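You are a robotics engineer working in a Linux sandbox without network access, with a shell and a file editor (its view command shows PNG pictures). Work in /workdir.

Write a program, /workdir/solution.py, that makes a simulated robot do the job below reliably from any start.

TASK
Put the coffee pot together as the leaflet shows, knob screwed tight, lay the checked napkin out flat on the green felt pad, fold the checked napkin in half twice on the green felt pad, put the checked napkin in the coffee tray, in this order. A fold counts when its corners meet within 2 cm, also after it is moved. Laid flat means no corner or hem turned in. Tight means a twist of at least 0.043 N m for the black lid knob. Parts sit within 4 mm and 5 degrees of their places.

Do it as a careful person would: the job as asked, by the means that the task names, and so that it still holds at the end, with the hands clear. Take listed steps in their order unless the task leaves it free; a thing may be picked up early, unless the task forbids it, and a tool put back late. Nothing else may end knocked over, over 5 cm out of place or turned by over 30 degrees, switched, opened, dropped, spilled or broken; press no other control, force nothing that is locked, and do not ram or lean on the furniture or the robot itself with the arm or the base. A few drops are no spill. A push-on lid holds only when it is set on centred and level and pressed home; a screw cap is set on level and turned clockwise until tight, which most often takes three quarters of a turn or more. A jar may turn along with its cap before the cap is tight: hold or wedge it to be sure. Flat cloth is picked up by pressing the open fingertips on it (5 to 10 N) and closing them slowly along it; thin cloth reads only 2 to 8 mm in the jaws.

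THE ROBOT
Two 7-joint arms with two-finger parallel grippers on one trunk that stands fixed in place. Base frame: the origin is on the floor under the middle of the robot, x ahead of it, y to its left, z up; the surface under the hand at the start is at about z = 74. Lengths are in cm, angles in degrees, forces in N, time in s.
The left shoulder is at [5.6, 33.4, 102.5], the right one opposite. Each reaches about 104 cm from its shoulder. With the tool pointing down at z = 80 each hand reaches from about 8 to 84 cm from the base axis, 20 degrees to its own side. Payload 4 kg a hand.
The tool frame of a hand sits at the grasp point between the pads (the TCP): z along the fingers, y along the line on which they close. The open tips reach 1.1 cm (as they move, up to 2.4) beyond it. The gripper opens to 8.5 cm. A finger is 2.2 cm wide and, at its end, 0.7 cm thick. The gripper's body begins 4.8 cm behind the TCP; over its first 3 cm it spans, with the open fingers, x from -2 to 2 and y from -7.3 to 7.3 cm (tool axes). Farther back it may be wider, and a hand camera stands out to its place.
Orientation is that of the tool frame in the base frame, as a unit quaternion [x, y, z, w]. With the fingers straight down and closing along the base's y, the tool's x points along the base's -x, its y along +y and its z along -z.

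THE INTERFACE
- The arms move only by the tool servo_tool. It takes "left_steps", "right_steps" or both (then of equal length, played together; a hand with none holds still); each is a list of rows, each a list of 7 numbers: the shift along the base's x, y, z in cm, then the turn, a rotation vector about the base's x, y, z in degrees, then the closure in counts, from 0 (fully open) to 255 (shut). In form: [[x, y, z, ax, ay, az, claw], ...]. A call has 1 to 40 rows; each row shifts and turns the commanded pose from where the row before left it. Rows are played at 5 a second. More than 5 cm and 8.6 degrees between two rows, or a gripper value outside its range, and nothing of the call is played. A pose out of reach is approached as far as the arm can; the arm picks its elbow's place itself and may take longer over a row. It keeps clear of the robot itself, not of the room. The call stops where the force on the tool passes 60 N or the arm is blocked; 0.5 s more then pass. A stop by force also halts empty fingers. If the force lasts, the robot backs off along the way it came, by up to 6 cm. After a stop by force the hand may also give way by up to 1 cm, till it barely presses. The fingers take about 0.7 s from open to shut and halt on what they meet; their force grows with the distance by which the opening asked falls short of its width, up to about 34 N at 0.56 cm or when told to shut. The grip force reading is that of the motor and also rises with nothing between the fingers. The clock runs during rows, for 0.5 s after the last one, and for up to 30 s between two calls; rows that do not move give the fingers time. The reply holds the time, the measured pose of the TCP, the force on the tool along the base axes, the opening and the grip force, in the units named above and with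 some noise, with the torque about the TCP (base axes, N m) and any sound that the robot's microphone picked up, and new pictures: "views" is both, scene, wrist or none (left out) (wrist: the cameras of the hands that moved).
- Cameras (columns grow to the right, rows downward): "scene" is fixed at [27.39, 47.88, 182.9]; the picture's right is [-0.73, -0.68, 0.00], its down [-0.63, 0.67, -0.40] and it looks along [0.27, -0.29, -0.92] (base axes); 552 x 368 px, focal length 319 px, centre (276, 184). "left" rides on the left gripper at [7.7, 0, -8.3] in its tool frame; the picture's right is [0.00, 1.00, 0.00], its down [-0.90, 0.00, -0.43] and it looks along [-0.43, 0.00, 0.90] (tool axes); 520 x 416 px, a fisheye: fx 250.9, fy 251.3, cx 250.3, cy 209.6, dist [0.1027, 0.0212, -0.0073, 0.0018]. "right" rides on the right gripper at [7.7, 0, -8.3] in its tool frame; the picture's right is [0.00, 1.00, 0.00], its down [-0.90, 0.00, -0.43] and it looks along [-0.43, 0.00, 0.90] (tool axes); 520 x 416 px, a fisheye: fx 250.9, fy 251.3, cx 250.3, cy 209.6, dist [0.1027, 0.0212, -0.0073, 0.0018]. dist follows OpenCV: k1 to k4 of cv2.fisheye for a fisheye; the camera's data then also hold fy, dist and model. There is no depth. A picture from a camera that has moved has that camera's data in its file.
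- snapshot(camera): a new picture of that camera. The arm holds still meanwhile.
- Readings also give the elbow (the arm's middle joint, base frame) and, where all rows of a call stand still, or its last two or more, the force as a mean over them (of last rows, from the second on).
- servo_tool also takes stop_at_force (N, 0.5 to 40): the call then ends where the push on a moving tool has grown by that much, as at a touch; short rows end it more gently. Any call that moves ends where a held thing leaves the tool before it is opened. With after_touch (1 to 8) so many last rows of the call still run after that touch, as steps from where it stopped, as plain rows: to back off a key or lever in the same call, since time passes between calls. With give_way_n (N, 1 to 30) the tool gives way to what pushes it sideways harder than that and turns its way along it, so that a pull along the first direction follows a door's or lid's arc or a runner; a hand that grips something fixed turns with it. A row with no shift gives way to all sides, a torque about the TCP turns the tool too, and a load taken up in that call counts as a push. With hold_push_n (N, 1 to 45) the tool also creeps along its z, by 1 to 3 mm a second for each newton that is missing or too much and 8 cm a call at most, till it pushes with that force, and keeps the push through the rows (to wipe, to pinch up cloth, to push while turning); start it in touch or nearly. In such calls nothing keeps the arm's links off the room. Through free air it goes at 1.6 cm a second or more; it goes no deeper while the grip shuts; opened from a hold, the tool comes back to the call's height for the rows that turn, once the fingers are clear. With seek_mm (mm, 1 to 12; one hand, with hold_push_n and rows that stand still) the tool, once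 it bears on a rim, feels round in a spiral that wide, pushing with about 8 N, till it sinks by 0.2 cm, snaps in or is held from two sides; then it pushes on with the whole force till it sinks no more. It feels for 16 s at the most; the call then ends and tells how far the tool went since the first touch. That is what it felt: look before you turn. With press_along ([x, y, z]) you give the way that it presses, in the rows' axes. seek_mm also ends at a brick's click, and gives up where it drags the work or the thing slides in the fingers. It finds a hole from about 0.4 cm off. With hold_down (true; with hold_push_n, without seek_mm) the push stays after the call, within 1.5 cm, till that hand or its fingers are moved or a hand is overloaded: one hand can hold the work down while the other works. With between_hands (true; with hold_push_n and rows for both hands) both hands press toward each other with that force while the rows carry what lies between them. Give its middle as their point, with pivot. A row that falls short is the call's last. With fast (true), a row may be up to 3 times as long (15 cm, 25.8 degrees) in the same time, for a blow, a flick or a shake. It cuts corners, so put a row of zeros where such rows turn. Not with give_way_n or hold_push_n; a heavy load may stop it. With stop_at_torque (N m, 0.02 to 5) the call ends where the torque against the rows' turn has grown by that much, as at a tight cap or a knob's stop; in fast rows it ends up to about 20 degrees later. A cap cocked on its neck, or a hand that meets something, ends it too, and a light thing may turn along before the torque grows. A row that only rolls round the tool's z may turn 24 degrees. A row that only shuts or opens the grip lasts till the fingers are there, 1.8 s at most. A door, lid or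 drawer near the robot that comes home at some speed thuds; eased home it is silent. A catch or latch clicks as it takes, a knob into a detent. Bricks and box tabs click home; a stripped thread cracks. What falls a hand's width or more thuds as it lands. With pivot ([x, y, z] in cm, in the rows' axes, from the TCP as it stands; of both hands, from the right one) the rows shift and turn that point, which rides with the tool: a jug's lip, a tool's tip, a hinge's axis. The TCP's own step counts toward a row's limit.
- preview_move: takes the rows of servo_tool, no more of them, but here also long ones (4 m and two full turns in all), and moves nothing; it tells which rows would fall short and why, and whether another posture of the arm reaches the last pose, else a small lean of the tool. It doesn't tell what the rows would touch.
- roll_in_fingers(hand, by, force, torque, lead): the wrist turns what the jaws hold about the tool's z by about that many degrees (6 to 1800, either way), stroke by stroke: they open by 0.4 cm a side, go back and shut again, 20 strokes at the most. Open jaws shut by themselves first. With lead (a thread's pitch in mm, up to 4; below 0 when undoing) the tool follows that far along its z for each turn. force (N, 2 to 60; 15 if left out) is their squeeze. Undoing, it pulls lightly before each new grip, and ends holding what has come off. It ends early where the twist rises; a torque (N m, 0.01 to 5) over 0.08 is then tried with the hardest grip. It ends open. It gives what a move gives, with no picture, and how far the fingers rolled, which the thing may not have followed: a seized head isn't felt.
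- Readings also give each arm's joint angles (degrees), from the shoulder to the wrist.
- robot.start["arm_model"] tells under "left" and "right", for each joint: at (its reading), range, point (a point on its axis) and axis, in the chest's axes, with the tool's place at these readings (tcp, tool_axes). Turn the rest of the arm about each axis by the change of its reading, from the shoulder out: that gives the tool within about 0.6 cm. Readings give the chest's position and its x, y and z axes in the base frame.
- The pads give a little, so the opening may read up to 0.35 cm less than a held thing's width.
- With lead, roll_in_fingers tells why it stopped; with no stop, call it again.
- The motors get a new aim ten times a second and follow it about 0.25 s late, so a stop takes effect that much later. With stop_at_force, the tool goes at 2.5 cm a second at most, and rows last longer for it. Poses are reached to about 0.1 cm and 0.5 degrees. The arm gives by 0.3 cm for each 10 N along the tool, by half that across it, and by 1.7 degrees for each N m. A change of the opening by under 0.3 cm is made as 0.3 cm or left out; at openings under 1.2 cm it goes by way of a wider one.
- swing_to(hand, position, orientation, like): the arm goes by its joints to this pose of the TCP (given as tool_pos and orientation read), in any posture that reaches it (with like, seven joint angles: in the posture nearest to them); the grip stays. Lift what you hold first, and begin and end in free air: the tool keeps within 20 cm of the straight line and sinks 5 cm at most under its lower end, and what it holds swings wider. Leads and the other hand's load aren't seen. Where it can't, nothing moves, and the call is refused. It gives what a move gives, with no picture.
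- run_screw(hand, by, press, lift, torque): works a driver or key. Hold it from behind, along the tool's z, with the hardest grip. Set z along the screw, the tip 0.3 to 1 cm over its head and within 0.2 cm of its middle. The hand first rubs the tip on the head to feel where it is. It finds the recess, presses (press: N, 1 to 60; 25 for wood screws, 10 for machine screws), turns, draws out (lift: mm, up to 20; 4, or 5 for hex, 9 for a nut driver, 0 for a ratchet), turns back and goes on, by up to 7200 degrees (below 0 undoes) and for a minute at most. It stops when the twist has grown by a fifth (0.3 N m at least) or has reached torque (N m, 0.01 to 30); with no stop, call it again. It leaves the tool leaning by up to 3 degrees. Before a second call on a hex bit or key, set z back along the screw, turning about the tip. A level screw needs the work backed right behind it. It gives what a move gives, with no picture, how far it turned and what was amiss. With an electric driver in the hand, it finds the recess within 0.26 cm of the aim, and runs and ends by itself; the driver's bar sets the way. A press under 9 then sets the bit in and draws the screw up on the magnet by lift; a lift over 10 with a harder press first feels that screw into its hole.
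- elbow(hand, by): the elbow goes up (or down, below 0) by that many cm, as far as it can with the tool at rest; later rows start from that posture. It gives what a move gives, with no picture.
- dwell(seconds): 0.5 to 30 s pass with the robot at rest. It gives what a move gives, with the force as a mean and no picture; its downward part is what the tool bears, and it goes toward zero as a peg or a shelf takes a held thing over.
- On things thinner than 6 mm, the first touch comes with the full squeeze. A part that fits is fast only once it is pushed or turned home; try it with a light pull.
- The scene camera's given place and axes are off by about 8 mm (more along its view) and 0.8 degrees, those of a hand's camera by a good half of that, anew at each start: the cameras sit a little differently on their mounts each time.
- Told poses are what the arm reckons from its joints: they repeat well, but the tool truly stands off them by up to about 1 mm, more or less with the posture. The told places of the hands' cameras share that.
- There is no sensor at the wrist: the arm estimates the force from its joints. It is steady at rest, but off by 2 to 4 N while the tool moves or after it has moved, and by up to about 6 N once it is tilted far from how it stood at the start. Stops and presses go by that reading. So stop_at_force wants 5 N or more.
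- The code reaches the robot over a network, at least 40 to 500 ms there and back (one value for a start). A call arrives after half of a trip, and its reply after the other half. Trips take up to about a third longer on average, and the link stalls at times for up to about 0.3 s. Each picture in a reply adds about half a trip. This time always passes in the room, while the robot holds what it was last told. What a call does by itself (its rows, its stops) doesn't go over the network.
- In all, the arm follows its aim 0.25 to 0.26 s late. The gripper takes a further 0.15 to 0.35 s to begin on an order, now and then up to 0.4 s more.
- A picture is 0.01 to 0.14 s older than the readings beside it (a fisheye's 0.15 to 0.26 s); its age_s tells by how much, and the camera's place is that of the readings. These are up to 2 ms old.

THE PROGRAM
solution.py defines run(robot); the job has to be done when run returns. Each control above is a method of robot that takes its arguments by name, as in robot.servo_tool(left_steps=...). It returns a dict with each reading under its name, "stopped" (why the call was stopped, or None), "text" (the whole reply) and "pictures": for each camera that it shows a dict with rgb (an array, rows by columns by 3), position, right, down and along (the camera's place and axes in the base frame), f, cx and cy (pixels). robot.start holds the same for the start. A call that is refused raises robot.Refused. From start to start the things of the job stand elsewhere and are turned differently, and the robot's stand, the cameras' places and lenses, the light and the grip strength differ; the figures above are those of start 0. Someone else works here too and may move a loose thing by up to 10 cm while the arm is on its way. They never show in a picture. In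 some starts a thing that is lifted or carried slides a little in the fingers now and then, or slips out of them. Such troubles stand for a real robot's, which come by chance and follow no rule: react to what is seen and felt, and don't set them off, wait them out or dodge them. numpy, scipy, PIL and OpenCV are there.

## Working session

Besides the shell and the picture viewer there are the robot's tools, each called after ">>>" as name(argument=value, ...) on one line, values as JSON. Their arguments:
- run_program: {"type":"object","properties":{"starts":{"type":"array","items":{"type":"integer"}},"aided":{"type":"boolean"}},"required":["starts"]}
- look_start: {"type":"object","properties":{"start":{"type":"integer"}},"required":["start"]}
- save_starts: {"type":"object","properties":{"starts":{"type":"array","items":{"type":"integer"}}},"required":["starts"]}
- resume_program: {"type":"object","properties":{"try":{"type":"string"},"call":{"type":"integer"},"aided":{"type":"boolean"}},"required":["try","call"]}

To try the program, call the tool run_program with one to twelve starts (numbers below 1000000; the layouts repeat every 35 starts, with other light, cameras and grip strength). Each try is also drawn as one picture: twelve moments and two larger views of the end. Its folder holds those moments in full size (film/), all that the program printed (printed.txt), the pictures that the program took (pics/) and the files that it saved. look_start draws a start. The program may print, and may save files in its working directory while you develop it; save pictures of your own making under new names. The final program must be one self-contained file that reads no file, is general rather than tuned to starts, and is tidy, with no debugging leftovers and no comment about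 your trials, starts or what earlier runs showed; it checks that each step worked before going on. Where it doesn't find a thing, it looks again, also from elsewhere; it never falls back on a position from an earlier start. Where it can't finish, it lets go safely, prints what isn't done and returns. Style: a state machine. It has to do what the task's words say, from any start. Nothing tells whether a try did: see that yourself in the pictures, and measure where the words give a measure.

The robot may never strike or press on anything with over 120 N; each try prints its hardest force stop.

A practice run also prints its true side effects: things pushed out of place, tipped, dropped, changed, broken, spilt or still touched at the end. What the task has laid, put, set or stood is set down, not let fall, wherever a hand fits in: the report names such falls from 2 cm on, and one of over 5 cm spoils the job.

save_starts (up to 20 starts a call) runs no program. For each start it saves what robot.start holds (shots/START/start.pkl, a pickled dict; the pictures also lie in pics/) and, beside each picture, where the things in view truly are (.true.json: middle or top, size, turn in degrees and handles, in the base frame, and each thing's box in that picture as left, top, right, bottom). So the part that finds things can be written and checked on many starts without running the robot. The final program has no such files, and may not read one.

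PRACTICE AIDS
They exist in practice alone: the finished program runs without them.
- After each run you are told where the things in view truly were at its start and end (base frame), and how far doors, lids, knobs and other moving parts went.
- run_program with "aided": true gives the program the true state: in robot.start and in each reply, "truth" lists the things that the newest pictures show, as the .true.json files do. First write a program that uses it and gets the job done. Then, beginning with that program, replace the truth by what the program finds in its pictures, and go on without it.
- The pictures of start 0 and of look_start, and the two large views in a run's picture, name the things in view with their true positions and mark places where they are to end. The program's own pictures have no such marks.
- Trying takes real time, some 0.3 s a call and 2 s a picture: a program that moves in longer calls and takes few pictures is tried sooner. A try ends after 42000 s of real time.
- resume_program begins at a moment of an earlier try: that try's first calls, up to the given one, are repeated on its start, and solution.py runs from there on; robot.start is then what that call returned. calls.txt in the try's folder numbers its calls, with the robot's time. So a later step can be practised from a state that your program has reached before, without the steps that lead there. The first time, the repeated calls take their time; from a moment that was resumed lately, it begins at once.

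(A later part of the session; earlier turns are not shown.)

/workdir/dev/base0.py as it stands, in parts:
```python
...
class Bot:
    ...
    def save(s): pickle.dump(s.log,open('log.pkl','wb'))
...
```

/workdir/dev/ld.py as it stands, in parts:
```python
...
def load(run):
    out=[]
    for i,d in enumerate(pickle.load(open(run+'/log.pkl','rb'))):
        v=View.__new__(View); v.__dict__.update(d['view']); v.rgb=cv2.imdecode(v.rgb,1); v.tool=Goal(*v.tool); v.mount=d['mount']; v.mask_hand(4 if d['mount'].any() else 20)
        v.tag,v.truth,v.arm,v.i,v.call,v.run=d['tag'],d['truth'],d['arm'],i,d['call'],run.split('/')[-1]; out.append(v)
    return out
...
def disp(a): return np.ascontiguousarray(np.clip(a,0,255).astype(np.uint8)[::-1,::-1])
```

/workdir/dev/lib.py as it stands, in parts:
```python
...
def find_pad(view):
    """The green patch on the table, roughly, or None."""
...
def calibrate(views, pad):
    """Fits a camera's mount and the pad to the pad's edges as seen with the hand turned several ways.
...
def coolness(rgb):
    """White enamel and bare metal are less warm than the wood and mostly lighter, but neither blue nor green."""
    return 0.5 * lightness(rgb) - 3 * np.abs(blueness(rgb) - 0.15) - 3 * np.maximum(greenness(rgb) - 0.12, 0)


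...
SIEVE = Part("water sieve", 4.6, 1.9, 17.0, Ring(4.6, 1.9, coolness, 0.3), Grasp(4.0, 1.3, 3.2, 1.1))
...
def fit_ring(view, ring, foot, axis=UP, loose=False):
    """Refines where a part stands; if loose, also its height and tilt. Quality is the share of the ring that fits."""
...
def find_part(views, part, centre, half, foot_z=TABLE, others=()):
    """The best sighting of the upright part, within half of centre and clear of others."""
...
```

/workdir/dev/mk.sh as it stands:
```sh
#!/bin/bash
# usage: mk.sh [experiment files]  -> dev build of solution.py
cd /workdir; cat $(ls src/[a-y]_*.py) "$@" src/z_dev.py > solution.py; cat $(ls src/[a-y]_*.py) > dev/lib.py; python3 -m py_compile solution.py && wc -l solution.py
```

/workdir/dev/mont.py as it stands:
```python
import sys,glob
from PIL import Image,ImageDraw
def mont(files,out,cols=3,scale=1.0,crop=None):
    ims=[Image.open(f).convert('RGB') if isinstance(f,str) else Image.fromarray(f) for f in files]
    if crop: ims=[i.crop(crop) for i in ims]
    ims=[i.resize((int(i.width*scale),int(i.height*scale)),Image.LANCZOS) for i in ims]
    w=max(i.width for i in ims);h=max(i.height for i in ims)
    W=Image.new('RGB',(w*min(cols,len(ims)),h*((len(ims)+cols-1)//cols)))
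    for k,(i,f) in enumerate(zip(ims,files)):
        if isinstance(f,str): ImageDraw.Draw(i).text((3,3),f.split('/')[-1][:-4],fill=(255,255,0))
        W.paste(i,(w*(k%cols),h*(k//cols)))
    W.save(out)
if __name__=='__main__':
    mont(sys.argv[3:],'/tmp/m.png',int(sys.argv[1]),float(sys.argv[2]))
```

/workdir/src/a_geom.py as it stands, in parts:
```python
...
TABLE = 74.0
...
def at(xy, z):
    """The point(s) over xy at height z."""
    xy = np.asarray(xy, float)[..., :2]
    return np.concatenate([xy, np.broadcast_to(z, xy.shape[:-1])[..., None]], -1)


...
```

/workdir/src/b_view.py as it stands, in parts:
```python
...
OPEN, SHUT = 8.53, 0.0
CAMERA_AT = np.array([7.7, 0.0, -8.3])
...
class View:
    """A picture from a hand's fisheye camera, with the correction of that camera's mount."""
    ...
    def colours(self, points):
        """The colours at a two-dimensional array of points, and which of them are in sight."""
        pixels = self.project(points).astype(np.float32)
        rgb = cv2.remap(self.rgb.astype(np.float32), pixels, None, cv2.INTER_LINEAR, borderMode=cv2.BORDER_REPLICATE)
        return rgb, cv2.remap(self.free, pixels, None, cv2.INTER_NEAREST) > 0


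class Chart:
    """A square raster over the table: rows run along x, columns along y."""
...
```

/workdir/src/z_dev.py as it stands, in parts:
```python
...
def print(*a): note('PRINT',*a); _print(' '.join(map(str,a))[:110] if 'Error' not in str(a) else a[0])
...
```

```bash
cd /workdir && sed -n 470,560p src/m_job.py; cat src/c_arm.py
```

```text
    def twist(self, angle, push):
        """Turns the knob clockwise while pressing, so that friction holds the lid."""
        count = int(angle / 12) + 1
        row = [0.0, 0.0, 0.0, *map(float, self.arm.axes[:, 2] * angle / count), counts(SHUT)]
        stopped = self.rig.play({self.arm: [[0.0] * 6 + [counts(SHUT)]] * 3 + [row] * count}, hold_push_n=push)
        if stopped:
            raise Trouble(stopped)

    def start_thread(self):
        """Sets the knob on the stud and gives it a first turn; it has caught if the lid then rises with it."""
        rig, arm, lid = self.rig, self.arm, self.feet[LID]
        over = self.carrying_goal(at(lid, self.stack_top + 1.5), bearing(arm.outward(lid)) + STROKE / 2)
        rig.go({arm: [over._replace(pos=at(arm.pos, over.pos[2])), over]}, step=2)
        rig.settle(arm, over)
        short = self.lower(at(lid, TABLE + KNOB.seat + THREAD))
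        note("short", short)
        if short > 0.2 or self.visits["start_thread"] > 1:
            rig.play({arm: [[0.0] * 6 + [counts(SHUT)]] * 3}, hold_push_n=6, seek_mm=3)
        self.twist(STROKE, 5)
        low = arm.pos
        rig.settle(arm, Goal(low + 1.7 * UP), step=0.5)
        view = rig.picture(arm)
        stayed, risen = (find_part([view], LID, lid, 0.5, lid[2] + rise).quality for rise in (0, 1.7))
        note("risen", stayed, risen, arm.pos - low)
        if risen < stayed:
            return self.offer
        rig.move({arm: [Goal(low + 0.1 * UP)]}, step=0.3, stop_at_force=10)
        self.held, self.threaded = None, True
        return self.screw

    def screw(self):
        """Runs the knob down with a turn to spare, then presses harder: the lid slips only above the wanted twist."""
        rig, arm = self.rig, self.arm
        grip = at(self.feet[POT], TABLE + KNOB.seat + KNOB.height - 1.2 + tip_length(KNOB.grasp.width))
        middle, loose = bearing(arm.outward(grip)), KNOB.grasp.width + 1.7
        if norm(arm.pos - grip) > 2:
            rig.travel(arm, Goal(grip + 2.5 * UP, attitude(middle), loose))
        for angle, push in [(STROKE, 5)] * 6 + [(45, 12)] * 2:
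            rig.grip(arm, loose)
            rig.move({arm: [Goal(grip + push / 15 * UP, attitude(middle + angle / 2))]})
            rig.settle(arm, Goal(grip))
            rig.grip(arm, SHUT)
            if not self.holding(KNOB):
                self.threaded = False
                raise Trouble("the knob is not on the lid")
            self.twist(angle, push)
        rig.settle(arm, Goal(grip + 0.1 * UP), step=0.3)
        self.note_held(at(grip, TABLE + KNOB.seat), UP)
        self.let_go(KNOB)
        self.set_in = True
        return self.inspect


# ---------------------------------------------------------------- arms

WRIST_AND_CAMERA = np.concatenate([box_points((5.0, 10.3), (-2.5, 2.5), (-13.0, -7.0)),
                                   box_points((4.0, 8.0), (-4.5, 4.5), (-22.0, -15.0))]
                                  + [at(4.6 * heading(np.arange(0, 360, 45)), z) for z in range(-35, -10, 4)])


class Trouble(Exception):
    """A step did not go as planned."""


class Spoilt(Exception):
    """The napkin is in disorder, and has to be laid out anew."""


def counts(gap):
    return float(np.clip(255 * (1 - gap / OPEN), 0, 255))


class Arm:
    """One arm's latest readings, and what it can reach."""

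    def __init__(self, name, start):
        self.name = name
        self.side = 1 if name == "left" else -1
        model = start["arm_model"][name]
        joints = np.array(model["point"], float)
        self.shoulder = np.array(start["chest position"]) + at(joints[0], joints[1][2])
        self.upper, self.fore = norm(joints[3] - joints[1]), norm(joints[5] - joints[3])
        self.hand = norm(np.array(model["tcp"]) - joints[5])
        self.mount = np.zeros(6)
        self.read(start)
        self.asked_gap = self.gap if start[name + "_grip_force"] < 5 else SHUT

    def read(self, reply):
        self.pos = np.array(reply[self.name + "_tool_pos"], float)
        self.axes = Rotation.from_quat(reply[self.name + "_orientation"]).as_matrix()
        self.force = np.array(reply[self.name + "_contact_force"], float)
        self.torque = np.array(reply[self.name + "_torque"], float)
        self.gap = reply[self.name + "_finger_gap"]
        self.joints = np.array(reply[self.name + "_joint angles"], float)

    @property
    def goal(self):
        return Goal(self.pos, self.axes, self.asked_gap)

    @property
    def fingertips(self):
        return self.pos + tip_length(self.gap) * self.axes[:, 2]

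    def outward(self, point):
        return unit(np.asarray(point)[:2] - self.shoulder[:2])

    def unwound(self, yaw, pos, lean=(0.0, 0.0)):
        """The same yaw, within the half turn that the wrist has on either side."""
        axes = attitude(0.0, lean)
        elbow, wrist = self.forearm(Goal(at(pos, pos[2] if len(pos) > 2 else TABLE), axes))
        middle = -bearing((wrist - elbow) @ axes)
        return middle + wrap(yaw - middle)

    def forearm(self, goal):
        """Where elbow and wrist are at the goal, with the elbow up."""
        wrist = goal.pos - self.hand * goal.axes[:, 2]
        span = wrist - self.shoulder
        along = (norm(span) ** 2 + self.upper ** 2 - self.fore ** 2) / (2 * norm(span))
        lift = np.cross(unit(span), unit(np.cross(UP, span)))
        return self.shoulder + along * unit(span) + np.sqrt(max(self.upper ** 2 - along ** 2, 0)) * lift, wrist

    def posture(self, goal):
        """The joint angles at the goal, with the elbow up."""
        elbow, wrist = self.forearm(goal)
        upper, fore, tool = unit(elbow - self.shoulder), unit(wrist - elbow), goal.axes[:, 2]
        out = at(self.outward(wrist), 0)
        left = np.cross(UP, out)
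        pitches = [bearing([link[2], link @ out]) % 360 for link in (upper, fore)]
        twists = -self.side * np.array([bearing(out), -bearing([tool @ np.cross(left, fore), tool @ left]), bearing(fore @ goal.axes)])
        return [twists[0], wrap(pitches[0]), 0, wrap(pitches[1] - pitches[0]), twists[1], np.degrees(np.arccos(tool @ fore)), twists[2]]

    def slack(self, goal):
        """Margin to the arm's nearest limit; 3 degrees count as 1 cm."""
        elbow, wrist = self.forearm(goal)
        span = wrist - self.shoulder
        forearm = unit(wrist - elbow) @ goal.axes
        bend, roll = np.degrees(np.arccos(np.clip(forearm[2], -1, 1))), abs(bearing(forearm))
        return min(self.upper + self.fore - 0.5 - norm(span), norm(span) - 25, norm(span[:2]) - 18,
                   (113 - bend) / 3, (bend - 12) / 3, (165 - roll) / 3)

    def outline(self, goal, load=None):
        """Points on forearm and hand at the goal, and on the load, which is given in the tool frame."""
        local = np.concatenate(gripper_solids(goal.gap) + [WRIST_AND_CAMERA] + ([] if load is None else [load]))
        forearm = np.linspace(*self.forearm(goal), 7)[:, None] + 4.5 * np.r_[np.eye(3), -np.eye(3)]
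        return np.r_[goal.pos + local @ goal.axes.T, forearm.reshape(-1, 3)]

    def within_reach(self, goal):
        """The goal, drawn in toward the shoulder if the arm is too short for it."""
        span = goal.pos - self.hand * goal.axes[:, 2] - self.shoulder
        level = np.sqrt(max((self.upper + self.fore - 1.0) ** 2 - span[2] ** 2, 0))
        return goal._replace(pos=goal.pos - at(unit(span[:2]), 0) * max(norm(span[:2]) - level, 0))


def goals_between(arm, start, goal, count):
    """Even steps from one full goal to another, turning the way that the wrist allows."""
    ends = []
    for end in (start, goal):
        yaw, lean = yaw_and_lean(end.axes)
        ends.append(np.r_[end.pos, arm.unwound(yaw, end.pos, lean), lean, end.gap])
    return [Goal(step[:3], attitude(step[3], step[4:6]), step[6]) for step in np.linspace(*ends, count + 1)]


def rows_between(arm, start, goal, count):
    return [[*map(float, then.pos - now.pos), *map(float, rotvec_of(then.axes @ now.axes.T)), counts(then.gap)]
            for now, then in itertools.pairwise(goals_between(arm, start, goal, count))]


def room_between(goals):
    """The room between the two arms at {arm: goal}, beyond what the robot keeps between its links."""
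    if len(goals) < 2:
        return np.inf
    hands = [arm.outline(goal)[::2] for arm, goal in goals.items()]
    links = [np.concatenate([np.linspace(*ends, 12) for ends in itertools.pairwise(
        [arm.shoulder, *arm.forearm(goal), goal.pos - 14 * goal.axes[:, 2]])]) for arm, goal in goals.items()]
    return min(norm(hands[0][:, None] - hands[1]).min() - 2.3, norm(links[0][:, None] - links[1]).min() - 15)


class Room:
    """Where things were last seen, and how the napkin looked when it lay flat.

    The hands must keep clear of posts (upright cylinders), the leaflet and the tray's walls.
    """

    def __init__(self):
        self.pad = self.tray = self.napkin = self.flat = None
        self.posts = {}

    def ground(self, xy):
        return PAD_TOP if self.pad.beyond(xy) < 0 else TRAY_FLOOR if self.tray.beyond(xy) < 0 else TABLE

    def clearance(self, points, ignore=()):
        least = 10.0
        for name, posts in self.posts.items():
            for xy, radius, top in () if name in ignore else posts:
                aside, above = norm(points[:, :2] - xy[:2]) - radius, points[:, 2] - top
                least = min(least, np.maximum(aside, above).min())
        if self.pad is not None:
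            x, y, z = (points - at(self.pad.centre, TABLE)).T
            least = min(least, np.max([25 + 0.35 * z - x, np.abs(y - 18) - 30, z - 27], 0).min())
        if self.tray is not None and "tray" not in ignore:
            least = min(least, np.maximum(np.abs(self.tray.beyond(points) + 0.3) - 0.3, points[:, 2] - TRAY_RIM).min())
        return least


class Rig:
    """The robot's controls, in terms of goals in the base frame."""

    def __init__(self, robot):
        self.robot = robot
        self.room = Room()
        self.left, self.right = self.arms = Arm("left", robot.start), Arm("right", robot.start)

    def other(self, arm):
        return self.right if arm is self.left else self.left

    def call(self, control, **arguments):
        reply = getattr(self.robot, control)(**arguments)
        for arm in self.arms:
            arm.read(reply)
        return reply

    def play(self, rows, **options):
        """Plays {arm: rows}; returns why the robot stopped early, or None."""
        for first in range(0, len(next(iter(rows.values()))), 40):
            batch = {arm: own[first:first + 40] for arm, own in rows.items()}
            reply = self.call("servo_tool", **{arm.name + "_steps": own for arm, own in batch.items()}, **options)
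            for arm, own in batch.items():
                arm.asked_gap = OPEN * (1 - own[-1][6] / 255)
            if reply["stopped"]:
                return reply["stopped"]
        return None

    def move(self, paths, step=4.5, rest=0, **options):
        """Leads each arm of {arm: goals} through its goals, in step; what a goal leaves out stays."""
        now = {arm: arm.goal for arm in paths}
        rows = {arm: [] for arm in paths}
        for goals in zip(*paths.values()):
            then = {arm: Goal(*(old if new is None else new for old, new in zip(now[arm], goal)))
                    for arm, goal in zip(paths, goals)}
            trial = np.concatenate([rows_between(arm, now[arm], then[arm], 4) for arm in paths])
            count = int(4 * max(norm(trial[:, :3]).max() / step, norm(trial[:, 3:6]).max() / min(3 * step, 8))) + 1
            for arm in paths:
                rows[arm] += rows_between(arm, now[arm], then[arm], count)
            now = then
        for arm in paths:
            rows[arm] += [[0.0] * 6 + [counts(now[arm].gap)]] * rest
        stopped = self.play(rows, **options)
        if not stopped and any(norm(arm.pos - now[arm].pos) > 1.0 for arm in paths):
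            return "the move fell short"
        return stopped

    def go(self, paths, **options):
        """A move that has to arrive."""
        stopped = self.move(paths, **options)
        if stopped:
            raise Trouble(stopped)

    def settle(self, arm, goal, step=1.0):
        """Ends exactly at the goal: after a push, the first move is off by what the arm gave."""
        for _ in range(3):
            self.move({arm: [goal]}, step=step, rest=1)
            if norm(arm.pos - goal.pos) < 0.12:
                break

    def route(self, arm, goal, load=None, ignore=()):
        """Goals that lead up, across and down to the goal, as low as what stands between allows."""
        def margin(here):
            return min(self.room.clearance(arm.outline(here, load), ignore), arm.slack(here) + 2, 2.0)

        def worst(start, end):
            return min(map(margin, goals_between(arm, start, end, 5 + int(norm(end.pos - start.pos) / 3))))

        start = arm.goal
        if margin(goal) > 0.3 and arm.slack(goal) > -0.6:
            for height in min(start.pos[2], goal.pos[2]) + np.arange(0, 40, 3.0):
                first, second = (arm.within_reach(end._replace(pos=at(end.pos, max(end.pos[2], height))))
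                                 for end in (start, goal))
                if (worst(first, second) > max(min(margin(start), margin(goal)) - 0.3, 0.3)
                        and worst(start, first) > min(margin(start) - 0.3, 0.5) and worst(second, goal) > 0.3):
                    return [first, second, goal]
        raise Trouble("no clear way for the %s hand" % arm.name)

    def travel(self, arm, goal, load=None, ignore=(), step=4.5):
        self.go({arm: self.route(arm, goal, load, ignore)}, step=step, rest=2)

    def look(self, arm, goal):
        self.travel(arm, arm.within_reach(goal))
        return self.picture(arm)

    def grip(self, arm, gap):
        return self.play({arm: [[0.0] * 6 + [counts(gap)]]})

    def swing(self, arm, goal):
        """Goes by the joints to the goal, with the elbow up."""
        self.call("swing_to", hand=arm.name, position=[float(c) for c in goal.pos],
                  orientation=[float(c) for c in Rotation.from_matrix(goal.axes).as_quat()],
                  like=[float(angle) for angle in arm.posture(goal)])

    def picture(self, arm):
        return View(self.robot.snapshot(camera=arm.name)["pictures"][arm.name], arm)


def viewpoint(target, distance, yaw=0.0, lean=None):
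    """A goal that shows the target in the middle of the part of the picture that the fingers leave free."""
    axes = attitude(yaw, 14 * heading(yaw) if lean is None else lean)
    sight = np.array([-np.sin(np.radians(14)), 0.0, np.cos(np.radians(14))])
    return Goal(target - axes @ (CAMERA_AT + distance * sight), axes, OPEN)
```

```bash
cd /workdir && cat dev/x_asm.py dev/lg.sh; dev/mk.sh dev/x_asm.py
```

```text
def spread(self): keep(self.rig); self.done=4; return None
Job.spread=spread
#!/bin/bash
# compact log: lg.sh run [width]
grep -v ' pic ' /workdir/runs/$1/log.txt -h | sed -e 's/servo_tool//; s/ q\[[^]]*\]//g; s/|[0-9]*\] */] /; s/, /,/g; s/  */ /g' -e "s/'//g" | cut -c1-${2:-200}
2234 solution.py
```

>>> run_program(starts=[22,27,31], aided=true)

```text
start 22: the program ran to its end; ended at 355 s after 173 calls; force stops 0; side effects: none; picture: runs/118_start22/film.png
truly, at the start (base frame, cm): blue enamel pot middle [67.7, 22.2, 80.0], turned 6.0 degrees; filter chamber middle [75.3, 41.7, 78.0], turned -163.0 degrees; coffee tamper middle [61.6, 34.1, 76.7], turned -94.0 degrees; water sieve middle [55.2, 53.0, 74.9], turned -53.0 degrees; enamel lid middle [49.5, 28.7, 75.5], turned 47.0 degrees; black lid knob middle [55.1, 41.5, 75.1], turned 49.0 degrees; checked napkin middle [54.4, -30.7, 76.1], its own corners [[51.5, -20.6, 74.5], [45.9, -26.9, 74.1], [51.7, -31.6, 78.4], [58.1, -24.9, 74.1]], 20% lying open; green felt pad top [63.0, -4.7, 74.4], turned -90.0 degrees; coffee tray top [92.4, -37.0, 74.5], turned -112.0 degrees
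truly, at the end (base frame, cm): blue enamel pot middle [67.7, 22.2, 80.0], turned 6.0 degrees; filter chamber middle [67.9, 22.2, 88.6], turned 178.0 degrees; enamel lid middle [68.0, 22.1, 93.5], turned -163.0 degrees; black lid knob middle [68.0, 22.1, 95.7], turned -47.0 degrees; checked napkin middle [54.4, -30.7, 76.1], its own corners [[51.5, -20.6, 74.5], [45.9, -26.9, 74.1], [51.7, -31.6, 78.4], [58.1, -24.9, 74.1]], 20% lying open; green felt pad top [63.0, -4.7, 74.4], turned -90.0 degrees; coffee tray top [92.4, -37.0, 74.5], turned -112.0 degrees; leaflet middle [94.5, 13.6, 87.3], turned -91.0 degrees

start 27: the program ran to its end; ended at 382 s after 191 calls; force stops 0; side effects: none; picture: runs/118_start27/film.png
truly, at the start (base frame, cm): blue enamel pot middle [64.7, 30.8, 80.0], turned -4.0 degrees; filter chamber middle [65.4, 48.3, 78.0], turned -65.0 degrees; coffee tamper middle [50.0, 50.4, 76.7], turned -75.0 degrees; water sieve middle [51.2, 61.6, 74.9], turned 177.0 degrees; enamel lid middle [43.7, 31.6, 75.5], turned 73.0 degrees; black lid knob middle [65.4, 62.6, 75.1], turned -52.0 degrees; checked napkin middle [48.1, -21.3, 76.1], its own corners [[41.1, -11.9, 74.7], [39.5, -19.8, 74.3], [46.8, -24.2, 80.0], [49.5, -15.0, 75.2]], 21% lying open; green felt pad top [58.0, 5.3, 74.4], turned -90.0 degrees; coffee tray top [77.0, -28.6, 74.5], turned -94.0 degrees; coffee tray middle [77.0, -28.6, 75.5], turned -94.0 degrees
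truly, at the end (base frame, cm): blue enamel pot middle [64.7, 30.8, 80.0], turned -4.0 degrees; filter chamber middle [65.1, 30.8, 88.6], turned -82.0 degrees; water sieve middle [65.2, 30.7, 91.9], turned 114.0 degrees; enamel lid middle [65.2, 30.7, 93.5], turned -77.0 degrees; black lid knob middle [65.2, 30.7, 95.7], turned -159.0 degrees; checked napkin middle [48.1, -21.3, 76.1], its own corners [[41.1, -11.9, 74.7], [39.5, -19.8, 74.3], [46.8, -24.2, 80.0], [49.5, -15.0, 75.2]], 21% lying open; green felt pad top [58.0, 5.3, 74.4], turned -90.0 degrees; coffee tray top [77.0, -28.6, 74.5], turned -94.0 degrees; leaflet middle [90.4, 17.0, 87.3], turned -87.0 degrees; coffee tray middle [77.0, -28.6, 75.5], turned -94.0 degrees
pick: the filter chamber is not where it was

start 31: the program ran to its end; ended at 366 s after 169 calls; force stops 0; side effects: none; picture: runs/118_start31/film.png
truly, at the start (base frame, cm): blue enamel pot middle [71.3, 29.7, 80.0], turned 93.0 degrees; filter chamber middle [69.8, 55.7, 78.0], turned 25.0 degrees; coffee tamper middle [57.7, 35.9, 76.7], turned -99.0 degrees; water sieve middle [41.1, 47.0, 74.9], turned -179.0 degrees; enamel lid middle [41.4, 31.6, 75.5], turned 160.0 degrees; black lid knob middle [70.8, 44.2, 75.1], turned -136.0 degrees; checked napkin middle [49.6, -21.4, 75.7], its own corners [[44.7, -12.0, 74.5], [40.7, -20.9, 74.4], [48.8, -22.6, 77.9], [51.1, -14.1, 74.1]], 21% lying open; green felt pad top [58.0, 5.3, 74.4], turned -90.0 degrees; coffee tray top [76.1, -30.9, 74.5], turned -86.0 degrees
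truly, at the end (base frame, cm): blue enamel pot middle [71.3, 29.7, 80.0], turned 93.0 degrees; filter chamber middle [71.2, 30.0, 88.6], turned -1.0 degrees; enamel lid middle [71.3, 30.0, 93.5], turned -31.0 degrees; black lid knob middle [71.3, 30.0, 95.7], turned 72.0 degrees; checked napkin middle [49.6, -21.4, 75.7], its own corners [[44.7, -12.0, 74.5], [40.7, -20.9, 74.4], [48.8, -22.6, 77.9], [51.1, -14.1, 74.1]], 21% lying open; green felt pad top [58.0, 5.3, 74.4], turned -90.0 degrees; coffee tray top [76.1, -30.9, 74.5], turned -86.0 degrees; leaflet middle [92.8, 32.7, 87.3], turned -82.0 degrees; coffee tray middle [76.1, -30.9, 75.5], turned -86.0 degrees
```

```bash
cd /workdir; ls runs/117_start27/pics | grep png | tr '\n' ' '; sed -n 100,180p runs/117_start27/calls.txt | awk '{printf "%s:%s:%s ", $1,$2,substr($4,1,4)}'; echo; cat src/e_parts.py
```

```text
000_left.png 000_right.png 000_scene.png 006_right.png 009_right.png 011_right.png 014_right.png 016_right.png 019_right.png 021_right.png 027_left.png 029_left.png 032_left.png 034_left.png 037_left.png 039_left.png 042_left.png 044_left.png 047_left.png 049_left.png 052_left.png 054_left.png 058_left.png 061_left.png 070_left.png 073_left.png 075_left.png 078_left.png 082_left.png 092_left.png 095_left.png 097_left.png 100_left.png 104_left.png 114_left.png 117_left.png 119_left.png 121_left.png 123_left.png 126_left.png 128_left.png 130_left.png 132_left.png 135_left.png 137_left.png 139_left.png 141_left.png 144_left.png 146_left.png 148_left.png 150_left.png 152_left.png 155_left.png 157_left.png 159_left.png 161_left.png 163_left.png 166_left.png 168_left.png 170_left.png 172_left.png 174_left.png 177_left.png 179_left.png 181_left.png 183_left.png 185_left.png 188_left.png 190_left.png 192_left.png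 194_left.png 196_left.png 198_left.png 201_left.png 100:183.4:snap 101:185.7:serv 102:185.8:snap 103:187.8:serv 104:187.9:snap 105:189.9:serv 106:190.0:snap 107:193.3:serv 108:193.3:snap 109:196.8:serv 110:196.9:snap 111:200.3:serv 112:200.4:snap 113:202.5:serv 114:202.6:snap 115:204.6:serv 116:204.7:snap 117:207.9:serv 118:208.0:snap 119:211.3:serv 120:211.3:snap 121:214.4:serv 122:214.5:snap 123:216.6:serv 124:216.6:snap 125:218.7:serv 126:218.8:snap 127:222.0:serv 128:222.1:snap 129:225.3:serv 130:225.4:snap 131:227.7:serv 132:227.8:snap 133:229.8:serv 134:229.9:snap 135:231.9:serv 136:232.0:snap 137:235.3:serv 138:235.3:snap 139:238.8:serv 140:238.9:snap 141:242.3:serv 142:242.4:snap 143:244.5:serv 144:244.6:snap 145:246.6:serv 146:246.7:snap 147:249.9:serv 148:250.0:snap 149:253.3:serv 150:253.4:snap 151:255.7:serv 152:255.8:snap 153:257.8:serv 154:257.9:snap 155:259.9:serv 156:260.0:snap 157:263.3:serv 158:263.4:snap 159:266.9:serv 160:266.9:snap 161:269.2:serv 162:269.3:snap 163:271.3:serv 164:271.4:snap 165:273.4:serv 166:273.5:snap 167:276.8:serv 168:276.9:snap 169:280.2:serv 170:280.3:snap 171:281.2:serv 172:282.4:serv 173:283.7:serv 174:284.5:serv 175:285.7:serv 176:287.1:serv 177:290.3:serv 178:293.1:swin 179:294.9:serv 


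# ---------------------------------------------------------------- the parts of the pot

def paleness(rgb):
    return 0.15 * lightness(rgb) - blueness(rgb)


def darkness(rgb):
    return -0.3 * lightness(rgb)


def coolness(rgb):
    """White enamel and bare metal are less warm than the wood and mostly lighter, but neither blue nor green."""
    return 0.5 * lightness(rgb) - 3 * np.abs(blueness(rgb) - 0.15) - 3 * np.maximum(greenness(rgb) - 0.12, 0)


def greyness(rgb):
    """Marks the least warm part of a patch: the knob with its gleam, but not its shadow."""
    warmth = 0.57 * (rgb[..., 0] + rgb[..., 1]) - rgb[..., 2]
    grey, ground = np.percentile(warmth, [6, 50])
    return np.tanh(2.8 - 6.5 * (warmth - grey) / (ground - grey + 1))


# All parts are round. Each is known by one circle, across which a feature of the colour drops outward.
# A sighting counts from the quality least on.
Ring = namedtuple("Ring", "radius height feature least")
# The jaws, open by gap, take a part at this radius and this deep below its top, and then read width.
Grasp = namedtuple("Grasp", "radius depth gap width")
# seat is the height of the part's foot over the table once it is in place.
Part = namedtuple("Part", "name radius height seat ring grasp")

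POT = Part("pot", 5.5, 12.0, 0.0, Ring(4.2, 12.0, paleness, 0.2), Grasp(4.4, 2.0, 3.0, 0.5))
CHAMBER = Part("filter chamber", 4.6, 8.0, 10.6, Ring(4.12, 8.0, paleness, 0.2), Grasp(4.25, 2.2, 3.0, 0.5))
TAMPER = Part("tamper", 3.3, 5.5, 11.0, Ring(3.3, 0.15, coolness, 0.3), Grasp(0.0, 1.5, 3.2, 1.6))
SIEVE = Part("water sieve", 4.6, 1.9, 17.0, Ring(4.6, 1.9, coolness, 0.3), Grasp(4.0, 1.3, 3.2, 1.1))
LID = Part("lid", 4.6, 3.1, 18.0, Ring(4.6, 1.2, blueness, 0.22), Grasp(0.0, 0.55, 2.5, 0.55))
KNOB = Part("knob", 1.3, 2.3, 20.5, Ring(1.3, 1.6, darkness, 0.17), Grasp(0.0, 1.3, 4.5, 2.55))
# Within the chamber, the tamper shows by its bright head and by the dark gap around its disc.
TAMPER_HEAD = TAMPER._replace(ring=Ring(0.78, 5.5, lightness, 0.3))
TAMPER_DISC = TAMPER._replace(ring=Ring(3.3, 0.15, lightness, 0.25))
# An upturned knob shows its thread.
KNOB_HOLE = KNOB._replace(ring=Ring(0.3, 2.3, darkness, 0.45))
LEAFLET = (CHAMBER, TAMPER, SIEVE, LID, KNOB)
THREAD = 0.3  # how far the knob sinks as it is screwed on
STROKE = 220  # how far the wrist turns it at a time

# Two parts can come to rest at other tilts than upright. Their profiles list height, radius and whether
# the feature shows from there on.
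Figure = namedtuple("Figure", "feature least tilts profile")
FIGURES = {
    CHAMBER: Figure(blueness, 0.7, (60, 92), [(0, 3.8, 1), (1.4, 3.9, 1), (1.41, 4.6, 1), (2.0, 4.45, 1), (5.9, 4.45, 0),
                                              (6.5, 4.45, 1), (7.98, 4.45, 1), (7.99, 4.12, 0), (8.0, 4.12, 0)]),
    KNOB: Figure(greyness, 0.8, (0, 90), [(0, 0.93, 1), (0.4, 0.88, 1), (1.2, 1.27, 1), (1.9, 1.27, 1), (2.3, 0.95, 1)]),
}

Sighting = namedtuple("Sighting", "foot axis quality")


def ring_map(view, chart, ring, foot_z):
    """For each place: how well the ring fits there (up to 1), and how much of it is in sight."""
    rgb, seen = view.colours(at(chart.xy, foot_z + ring.height))
    slope = np.stack(np.gradient(chart.blur(ring.feature(rgb), 0.12), chart.cell), -1)
    slope *= (seen / (norm(slope) + 0.15))[..., None]
    reach = int(ring.radius / chart.cell) + 3
    offsets = chart.cell * (np.moveaxis(np.indices((2 * reach + 1,) * 2), 0, -1) - reach)
    inset = 0.18 if ring.feature is paleness else 0.0  # blurring spreads a thin rim inward
    band = np.exp(-0.5 * ((norm(offsets) - ring.radius + inset) / 0.12) ** 2)
    band /= band.sum()
    fit = -sum(cv2.filter2D(slope[..., k], -1, band * unit(offsets)[..., k]) for k in range(2))
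    return fit, cv2.filter2D(seen.astype(np.float32), -1, band)


def face_fits(view, chart, part, foot_z):
    """For each place: whether what lies within the part's ring has the part's colour (0 to 1)."""
    rgb, _ = view.colours(at(chart.xy, foot_z + part.ring.height))
    blue = chart.blur(blueness(rgb) > 0.17, part.ring.radius / 2)
    if part is LID:
        return np.clip(2 * blue, 0, 1)
    fits = np.clip(1.5 - 2.5 * blue, 0, 1)
    if part is KNOB:
        light = lightness(rgb)
        fits *= np.clip((chart.blur(light, 2.5) - chart.blur(light, 0.6)) / 0.3, 0, 1)
    return fits


def fit_ring(view, ring, foot, axis=UP, loose=False):
    """Refines where a part stands; if loose, also its height and tilt. Quality is the share of the ring that fits."""
    def pose(state):
        return foot + ring.height * axis + state[:3], unit(axis + at(state[3:], 0))

    def misfit(state, rays):
        centre, normal = pose(state)
        hits = view.origin + rays * ((centre - view.origin) @ normal / (rays @ normal))[:, None]
        return np.r_[norm(hits - centre) - ring.radius, stiffness * state]

    stiffness = np.array([0.03, 0.03, 0.03, 0.3, 0.3] if loose else [0.01, 0.01, 30, 300, 300])
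    state, quality = np.zeros(5), 0.0
    tolerance = max(0.12, 1.3 * norm(foot + ring.height * axis - view.origin) / view.focal[0])
    for reach in (4 * tolerance, 2.5 * tolerance):
        centre, normal = pose(state)
        outward = unit(np.cross(at(heading(np.arange(0, 360, 4)), 0), normal))
        points = centre + ring.radius * outward
        pixels, found = falling_edges(view, points, outward, reach, ring.feature, 0.04)
        if found.sum() < 15:
            return Sighting(foot, axis, 0.0)
        fit = least_squares(misfit, state, args=(view.rays(pixels[found]),), loss="soft_l1", f_scale=0.03)
        state = fit.x
        quality = (np.abs(fit.fun[:-5]) < tolerance).sum() / max(view.colours(points[None])[1].sum(), 30)
    centre, normal = pose(state)
    return Sighting(centre - ring.height * normal, normal, quality)


def vacant(chart, part, centre, half, others):
    """The places within half of centre where the part is clear of others, given as (part, foot)."""
    apart = [norm(chart.xy - foot[:2]) > other.radius + part.radius - 1 for other, foot in others]
    return np.all([(np.abs(chart.xy - centre[:2]) <= half).all(-1), *apart], 0)


def find_part(views, part, centre, half, foot_z=TABLE, others=()):
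    """The best sighting of the upright part, within half of centre and clear of others."""
    chart = Chart(centre, np.max(half) + part.ring.radius + 1, 0.15)
    total, weights = 0.0, []
    for view in views:
        fit, seen = ring_map(view, chart, part.ring, foot_z)
        steepness = np.clip(-unit(at(chart.xy, foot_z + part.ring.height) - view.origin)[..., 2], 0, 1) ** 2
        total = total + steepness * fit * face_fits(view, chart, part, foot_z)
        weights.append(steepness * seen)
    score = total / np.maximum(sum(weights), 0.6) * vacant(chart, part, centre, half, others)
    sightings = []
    for _ in range(4):
        place, value = chart.peak(score)
        score *= norm(chart.xy - place) > 1
        view = views[np.argmax([chart.read(weight, place) for weight in weights])]
        sighting = fit_ring(view, part.ring, at(place, foot_z))
        sightings.append(sighting._replace(quality=sighting.quality * value))
    return max(sightings, key=lambda sighting: sighting.quality)


def sag_of(view, part, foot):
    """How far below the given place of its foot the part is seen."""
    ring, sags = part.ring, np.arange(-1.2, 2.0, 0.03)
    outward = at(heading(np.arange(0, 360, 5)), 0)
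    centres = foot + (ring.height - sags)[:, None, None] * UP
    (inner, seen), (outer, seen_too) = (view.colours(centres + (ring.radius + out) * outward) for out in (-0.1, 0.1))
    drop = np.tanh((ring.feature(inner) - ring.feature(outer)) / 0.3) * (seen & seen_too)
    return sags[np.argmax(drop.sum(1) / np.maximum((seen & seen_too).sum(1), 15))]


def sketch(view, chart, level, profile, foot, axis):
    """What a part that stands so would look like on a chart of the view at that level."""
    picture = np.zeros(chart.xy.shape[:2], np.float32)
    circle = at(heading(np.arange(0, 360, 15)), 0) @ np.linalg.svd([axis])[2][::-1]
    rings = [view.on_plane(view.project(foot + height * axis + radius * circle), level) for height, radius, _ in profile]
    cells = np.int32(16 * (np.array(rings)[..., 1::-1] - chart.corner[::-1]) / chart.cell)
    heights = np.array(profile)[:, 0]
    for k in np.argsort(-np.abs(heights[1:] + heights[:-1] - 2 * (view.origin - foot) @ axis)):
        cv2.fillConvexPoly(picture, cv2.convexHull(cells[k:k + 2].reshape(-1, 2)), profile[k][2], shift=4)
    return picture


def find_stance(view, part, near):
    """The best sighting of the part, upright or fallen over, around a place on the ground."""
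    figure, level, cell = FIGURES[part], near[2] + part.radius, part.radius / 25
    for _ in range(2):
        patch, places, whole = (Chart(near, half * cell, cell) for half in (40.1, 20.1, 60.2))
        picture = np.float32(figure.feature(view.colours(at(whole.xy, level))[0]))
        sightings = []
        for tilt in figure.tilts:
            for way in range(0, 360, 4) if tilt % 180 else [0]:
                axis = at(heading(tilt)[1] * heading(way), heading(tilt)[0])
                rise = max(radius * heading(tilt)[1] - height * axis[2] for height, radius, _ in figure.profile)
                foot = at(near - part.height / 2 * axis, near[2] + rise)
                template = patch.blur(sketch(view, patch, level, figure.profile, foot, axis), 0.1)
                place, quality = places.peak(cv2.matchTemplate(picture, template, cv2.TM_CCOEFF_NORMED))
                sightings.append(Sighting(foot + at(place - near[:2], 0), axis, quality))
        best = max(sightings, key=lambda sighting: sighting.quality)
        near = at(best.foot + part.height / 2 * best.axis, near[2])
    note("stance", part.name, near, best.axis, best.quality, np.array([max(s.quality for s in sightings if abs(s.axis[2] - heading(t)[0]) < .01) for t in figure.tilts]), max(s.quality for s in sightings if s.axis @ best.axis < .8))
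    return best


def least_blue(views, points):
    """The blueness at the points in the view that shows least of it: only what is really there is blue in all."""
    looks = [view.colours(points) for view in views]
    return np.nan_to_num(np.min([np.where(seen, blueness(rgb), np.inf) for rgb, seen in looks], 0), posinf=0)


def find_blue_body(views, centre, half, others):
    """The likeliest place for the chamber on its side, within half of centre and clear of others."""
    chart = Chart(centre, np.max(half), 0.4)
    blue = chart.blur(least_blue(views, at(chart.xy, TABLE + CHAMBER.radius)) > 0.17, 2)
    return at(chart.peak(blue * vacant(chart, CHAMBER, centre, half, others))[0], TABLE)


def spout_line(views, foot):
    """The direction in which the pot's spout and handle stand out."""
    directions = heading(np.arange(0, 360, 5))
    blue = least_blue(views, at(foot[:2] + directions[:, None] * np.arange(6.5, 9.1, 0.5)[:, None], foot[2] + 9))
    return directions[np.argmax(blue.mean(1).reshape(2, -1).sum(0))]
```

View /workdir/runs/117_start27/film.png

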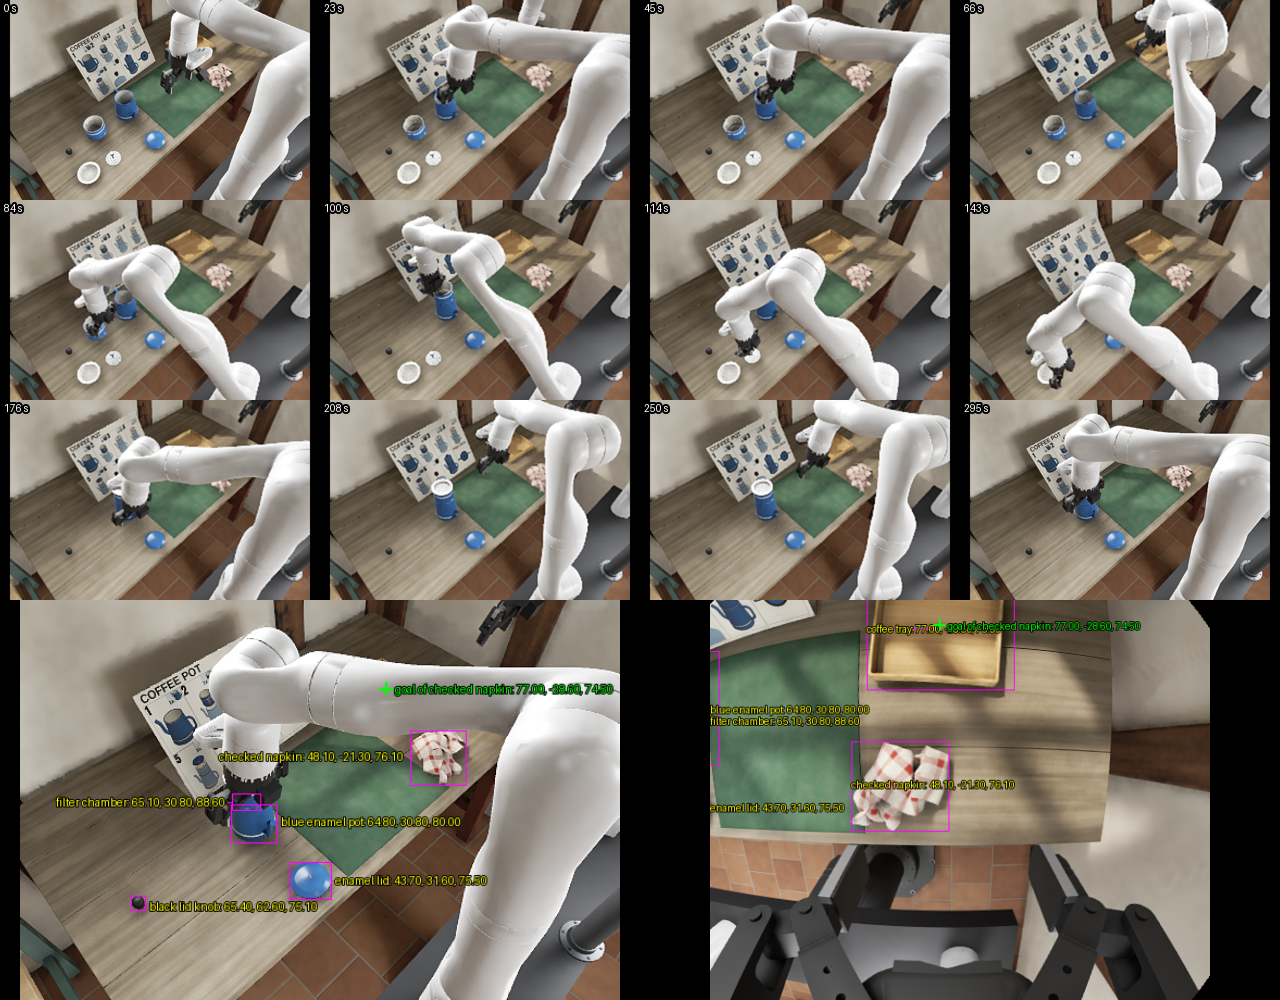

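```bash
cd /workdir/dev && cat > lq.py <<'EOF'
"""left-hand views from an unaided run's pics, on the dev lib"""
from ld import *
import json,os
from types import SimpleNamespace as NS
from PIL import Image
CAM=np.c_[[0,1,0],[-0.9026,0,-0.4305],[-0.4305,0,0.9026]]
def pics(run,hand='left'):
    d=glob.glob('/workdir/runs/%s'%run)[0]+'/pics/'; out={}
    for f in sorted([f for f in os.listdir(d) if f.endswith(hand+'.png')],key=lambda f:int(f.split('_')[0])):
        p=json.load(open(d+f[:-3]+'json')); p['file']=d+f; n=int(f.split('_')[0])
        if n: out[n]=p
    return out
def view(p,mount,gap=OPEN):
    p=dict(p,rgb=np.array(Image.open(p['file']).convert('RGB')))
    ax=np.c_[p['right'],p['down'],p['along']]@CAM.T
    return View(p,NS(pos=np.array(p['position'])-ax@CAMERA_AT,axes=ax,gap=gap,mount=mount))
def setup(run):
    P=pics(run); vs=[view(p,np.zeros(6)) for p in list(P.values())[:5]]
    mount,pad,mis=calibrate(vs,find_pad(vs[-1]))
    return P,mount,pad
def sheet(ims,n=3,f='/tmp/o1.png'):
    ims=list(ims)
    while len(ims)%n: ims.append(ims[0]*0)
    Image.fromarray(np.vstack([np.hstack(ims[i:i+n]) for i in range(0,len(ims),n)])).save(f)
EOF
cat > t_27.py <<'EOF'
from lq import *
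P,m,pad=setup('117_start27'); print(m,pad)
v=view(P[114],m); pot=np.array([65.1,30.8,74.])
s=find_part([v],SIEVE,pot,2,TABLE+SIEVE.seat); print(s, fit_ring(v,SIEVE.ring,np.array([65.2,30.7,91.])))
print(find_part([v],SIEVE,pot,5,TABLE+18.6))
ch=Chart(pot,7,14/416); rgb=v.colours(at(ch.xy,92.9))[0]
f=coolness(rgb)
ims=[v.rgb,cv2.resize(disp(rgb),(520,416)),cv2.resize(disp(np.repeat(((f-np.median(f))*150+128)[...,None],3,-1)),(520,416))]+[view(P[k],m).rgb for k in (117,119,123)]
sheet(ims)
EOF
python3 t_27.py; grep -h "inspect water" ../runs/*/log.txt | awk '{print}' | sed -E 's/.*\] ([0-9.]+) ERR.*/\1/' | sort -n | head -30 | tr '\n' ' '; grep -h "inspect water" ../runs/118*/log.txt
```

```text
[-0.03 -0.38  0.16 -0.01 -0.39 -0.15] Rectangle(centre=array([58.03,  5.23]), yaw=np.float64(0.01865087343842638), size=array([38.95, 38.46]))
Sighting(foot=array([65.34, 30.73, 91.  ]), axis=array([-0.,  0.,  1.]), quality=np.float64(0.15857694149017335)) Sighting(foot=array([65.33, 30.73, 91.  ]), axis=array([-0.,  0.,  1.]), quality=np.float64(0.2))
Sighting(foot=array([65.21, 30.71, 92.6 ]), axis=array([ 0., -0.,  1.]), quality=np.float64(0.21708652178446453))
[205|204] inspect water sieve [-0.1 -0.2 17. ] 0.74 [-0.01  0.02  0.13] [ 0.47 -1.09] ERR [-0.01 -0.03  0.05  0.  ] 0.31 0.40 0.41 0.43 0.47 0.51 0.51 0.56 0.66 0.66 0.67 0.67 0.67 0.70 0.70 0.70 0.70 0.71 0.71 0.72 0.72 0.74 0.74 0.74 0.74 0.75 0.76 0.76 0.77 [170|170] inspect water sieve [ 0.01  0.07 17.  ] 0.85 ERR [-0.04  0.08  0.05  0.  ]
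[196|194] inspect water sieve [ 0.01  0.03 17.  ] 0.51 ERR [0.11 0.01 0.05 0.  ]
[177|175] inspect water sieve [-0.08 -0.01 17.  ] 0.78 ERR [-0.01  0.03  0.05  0.  ]
```

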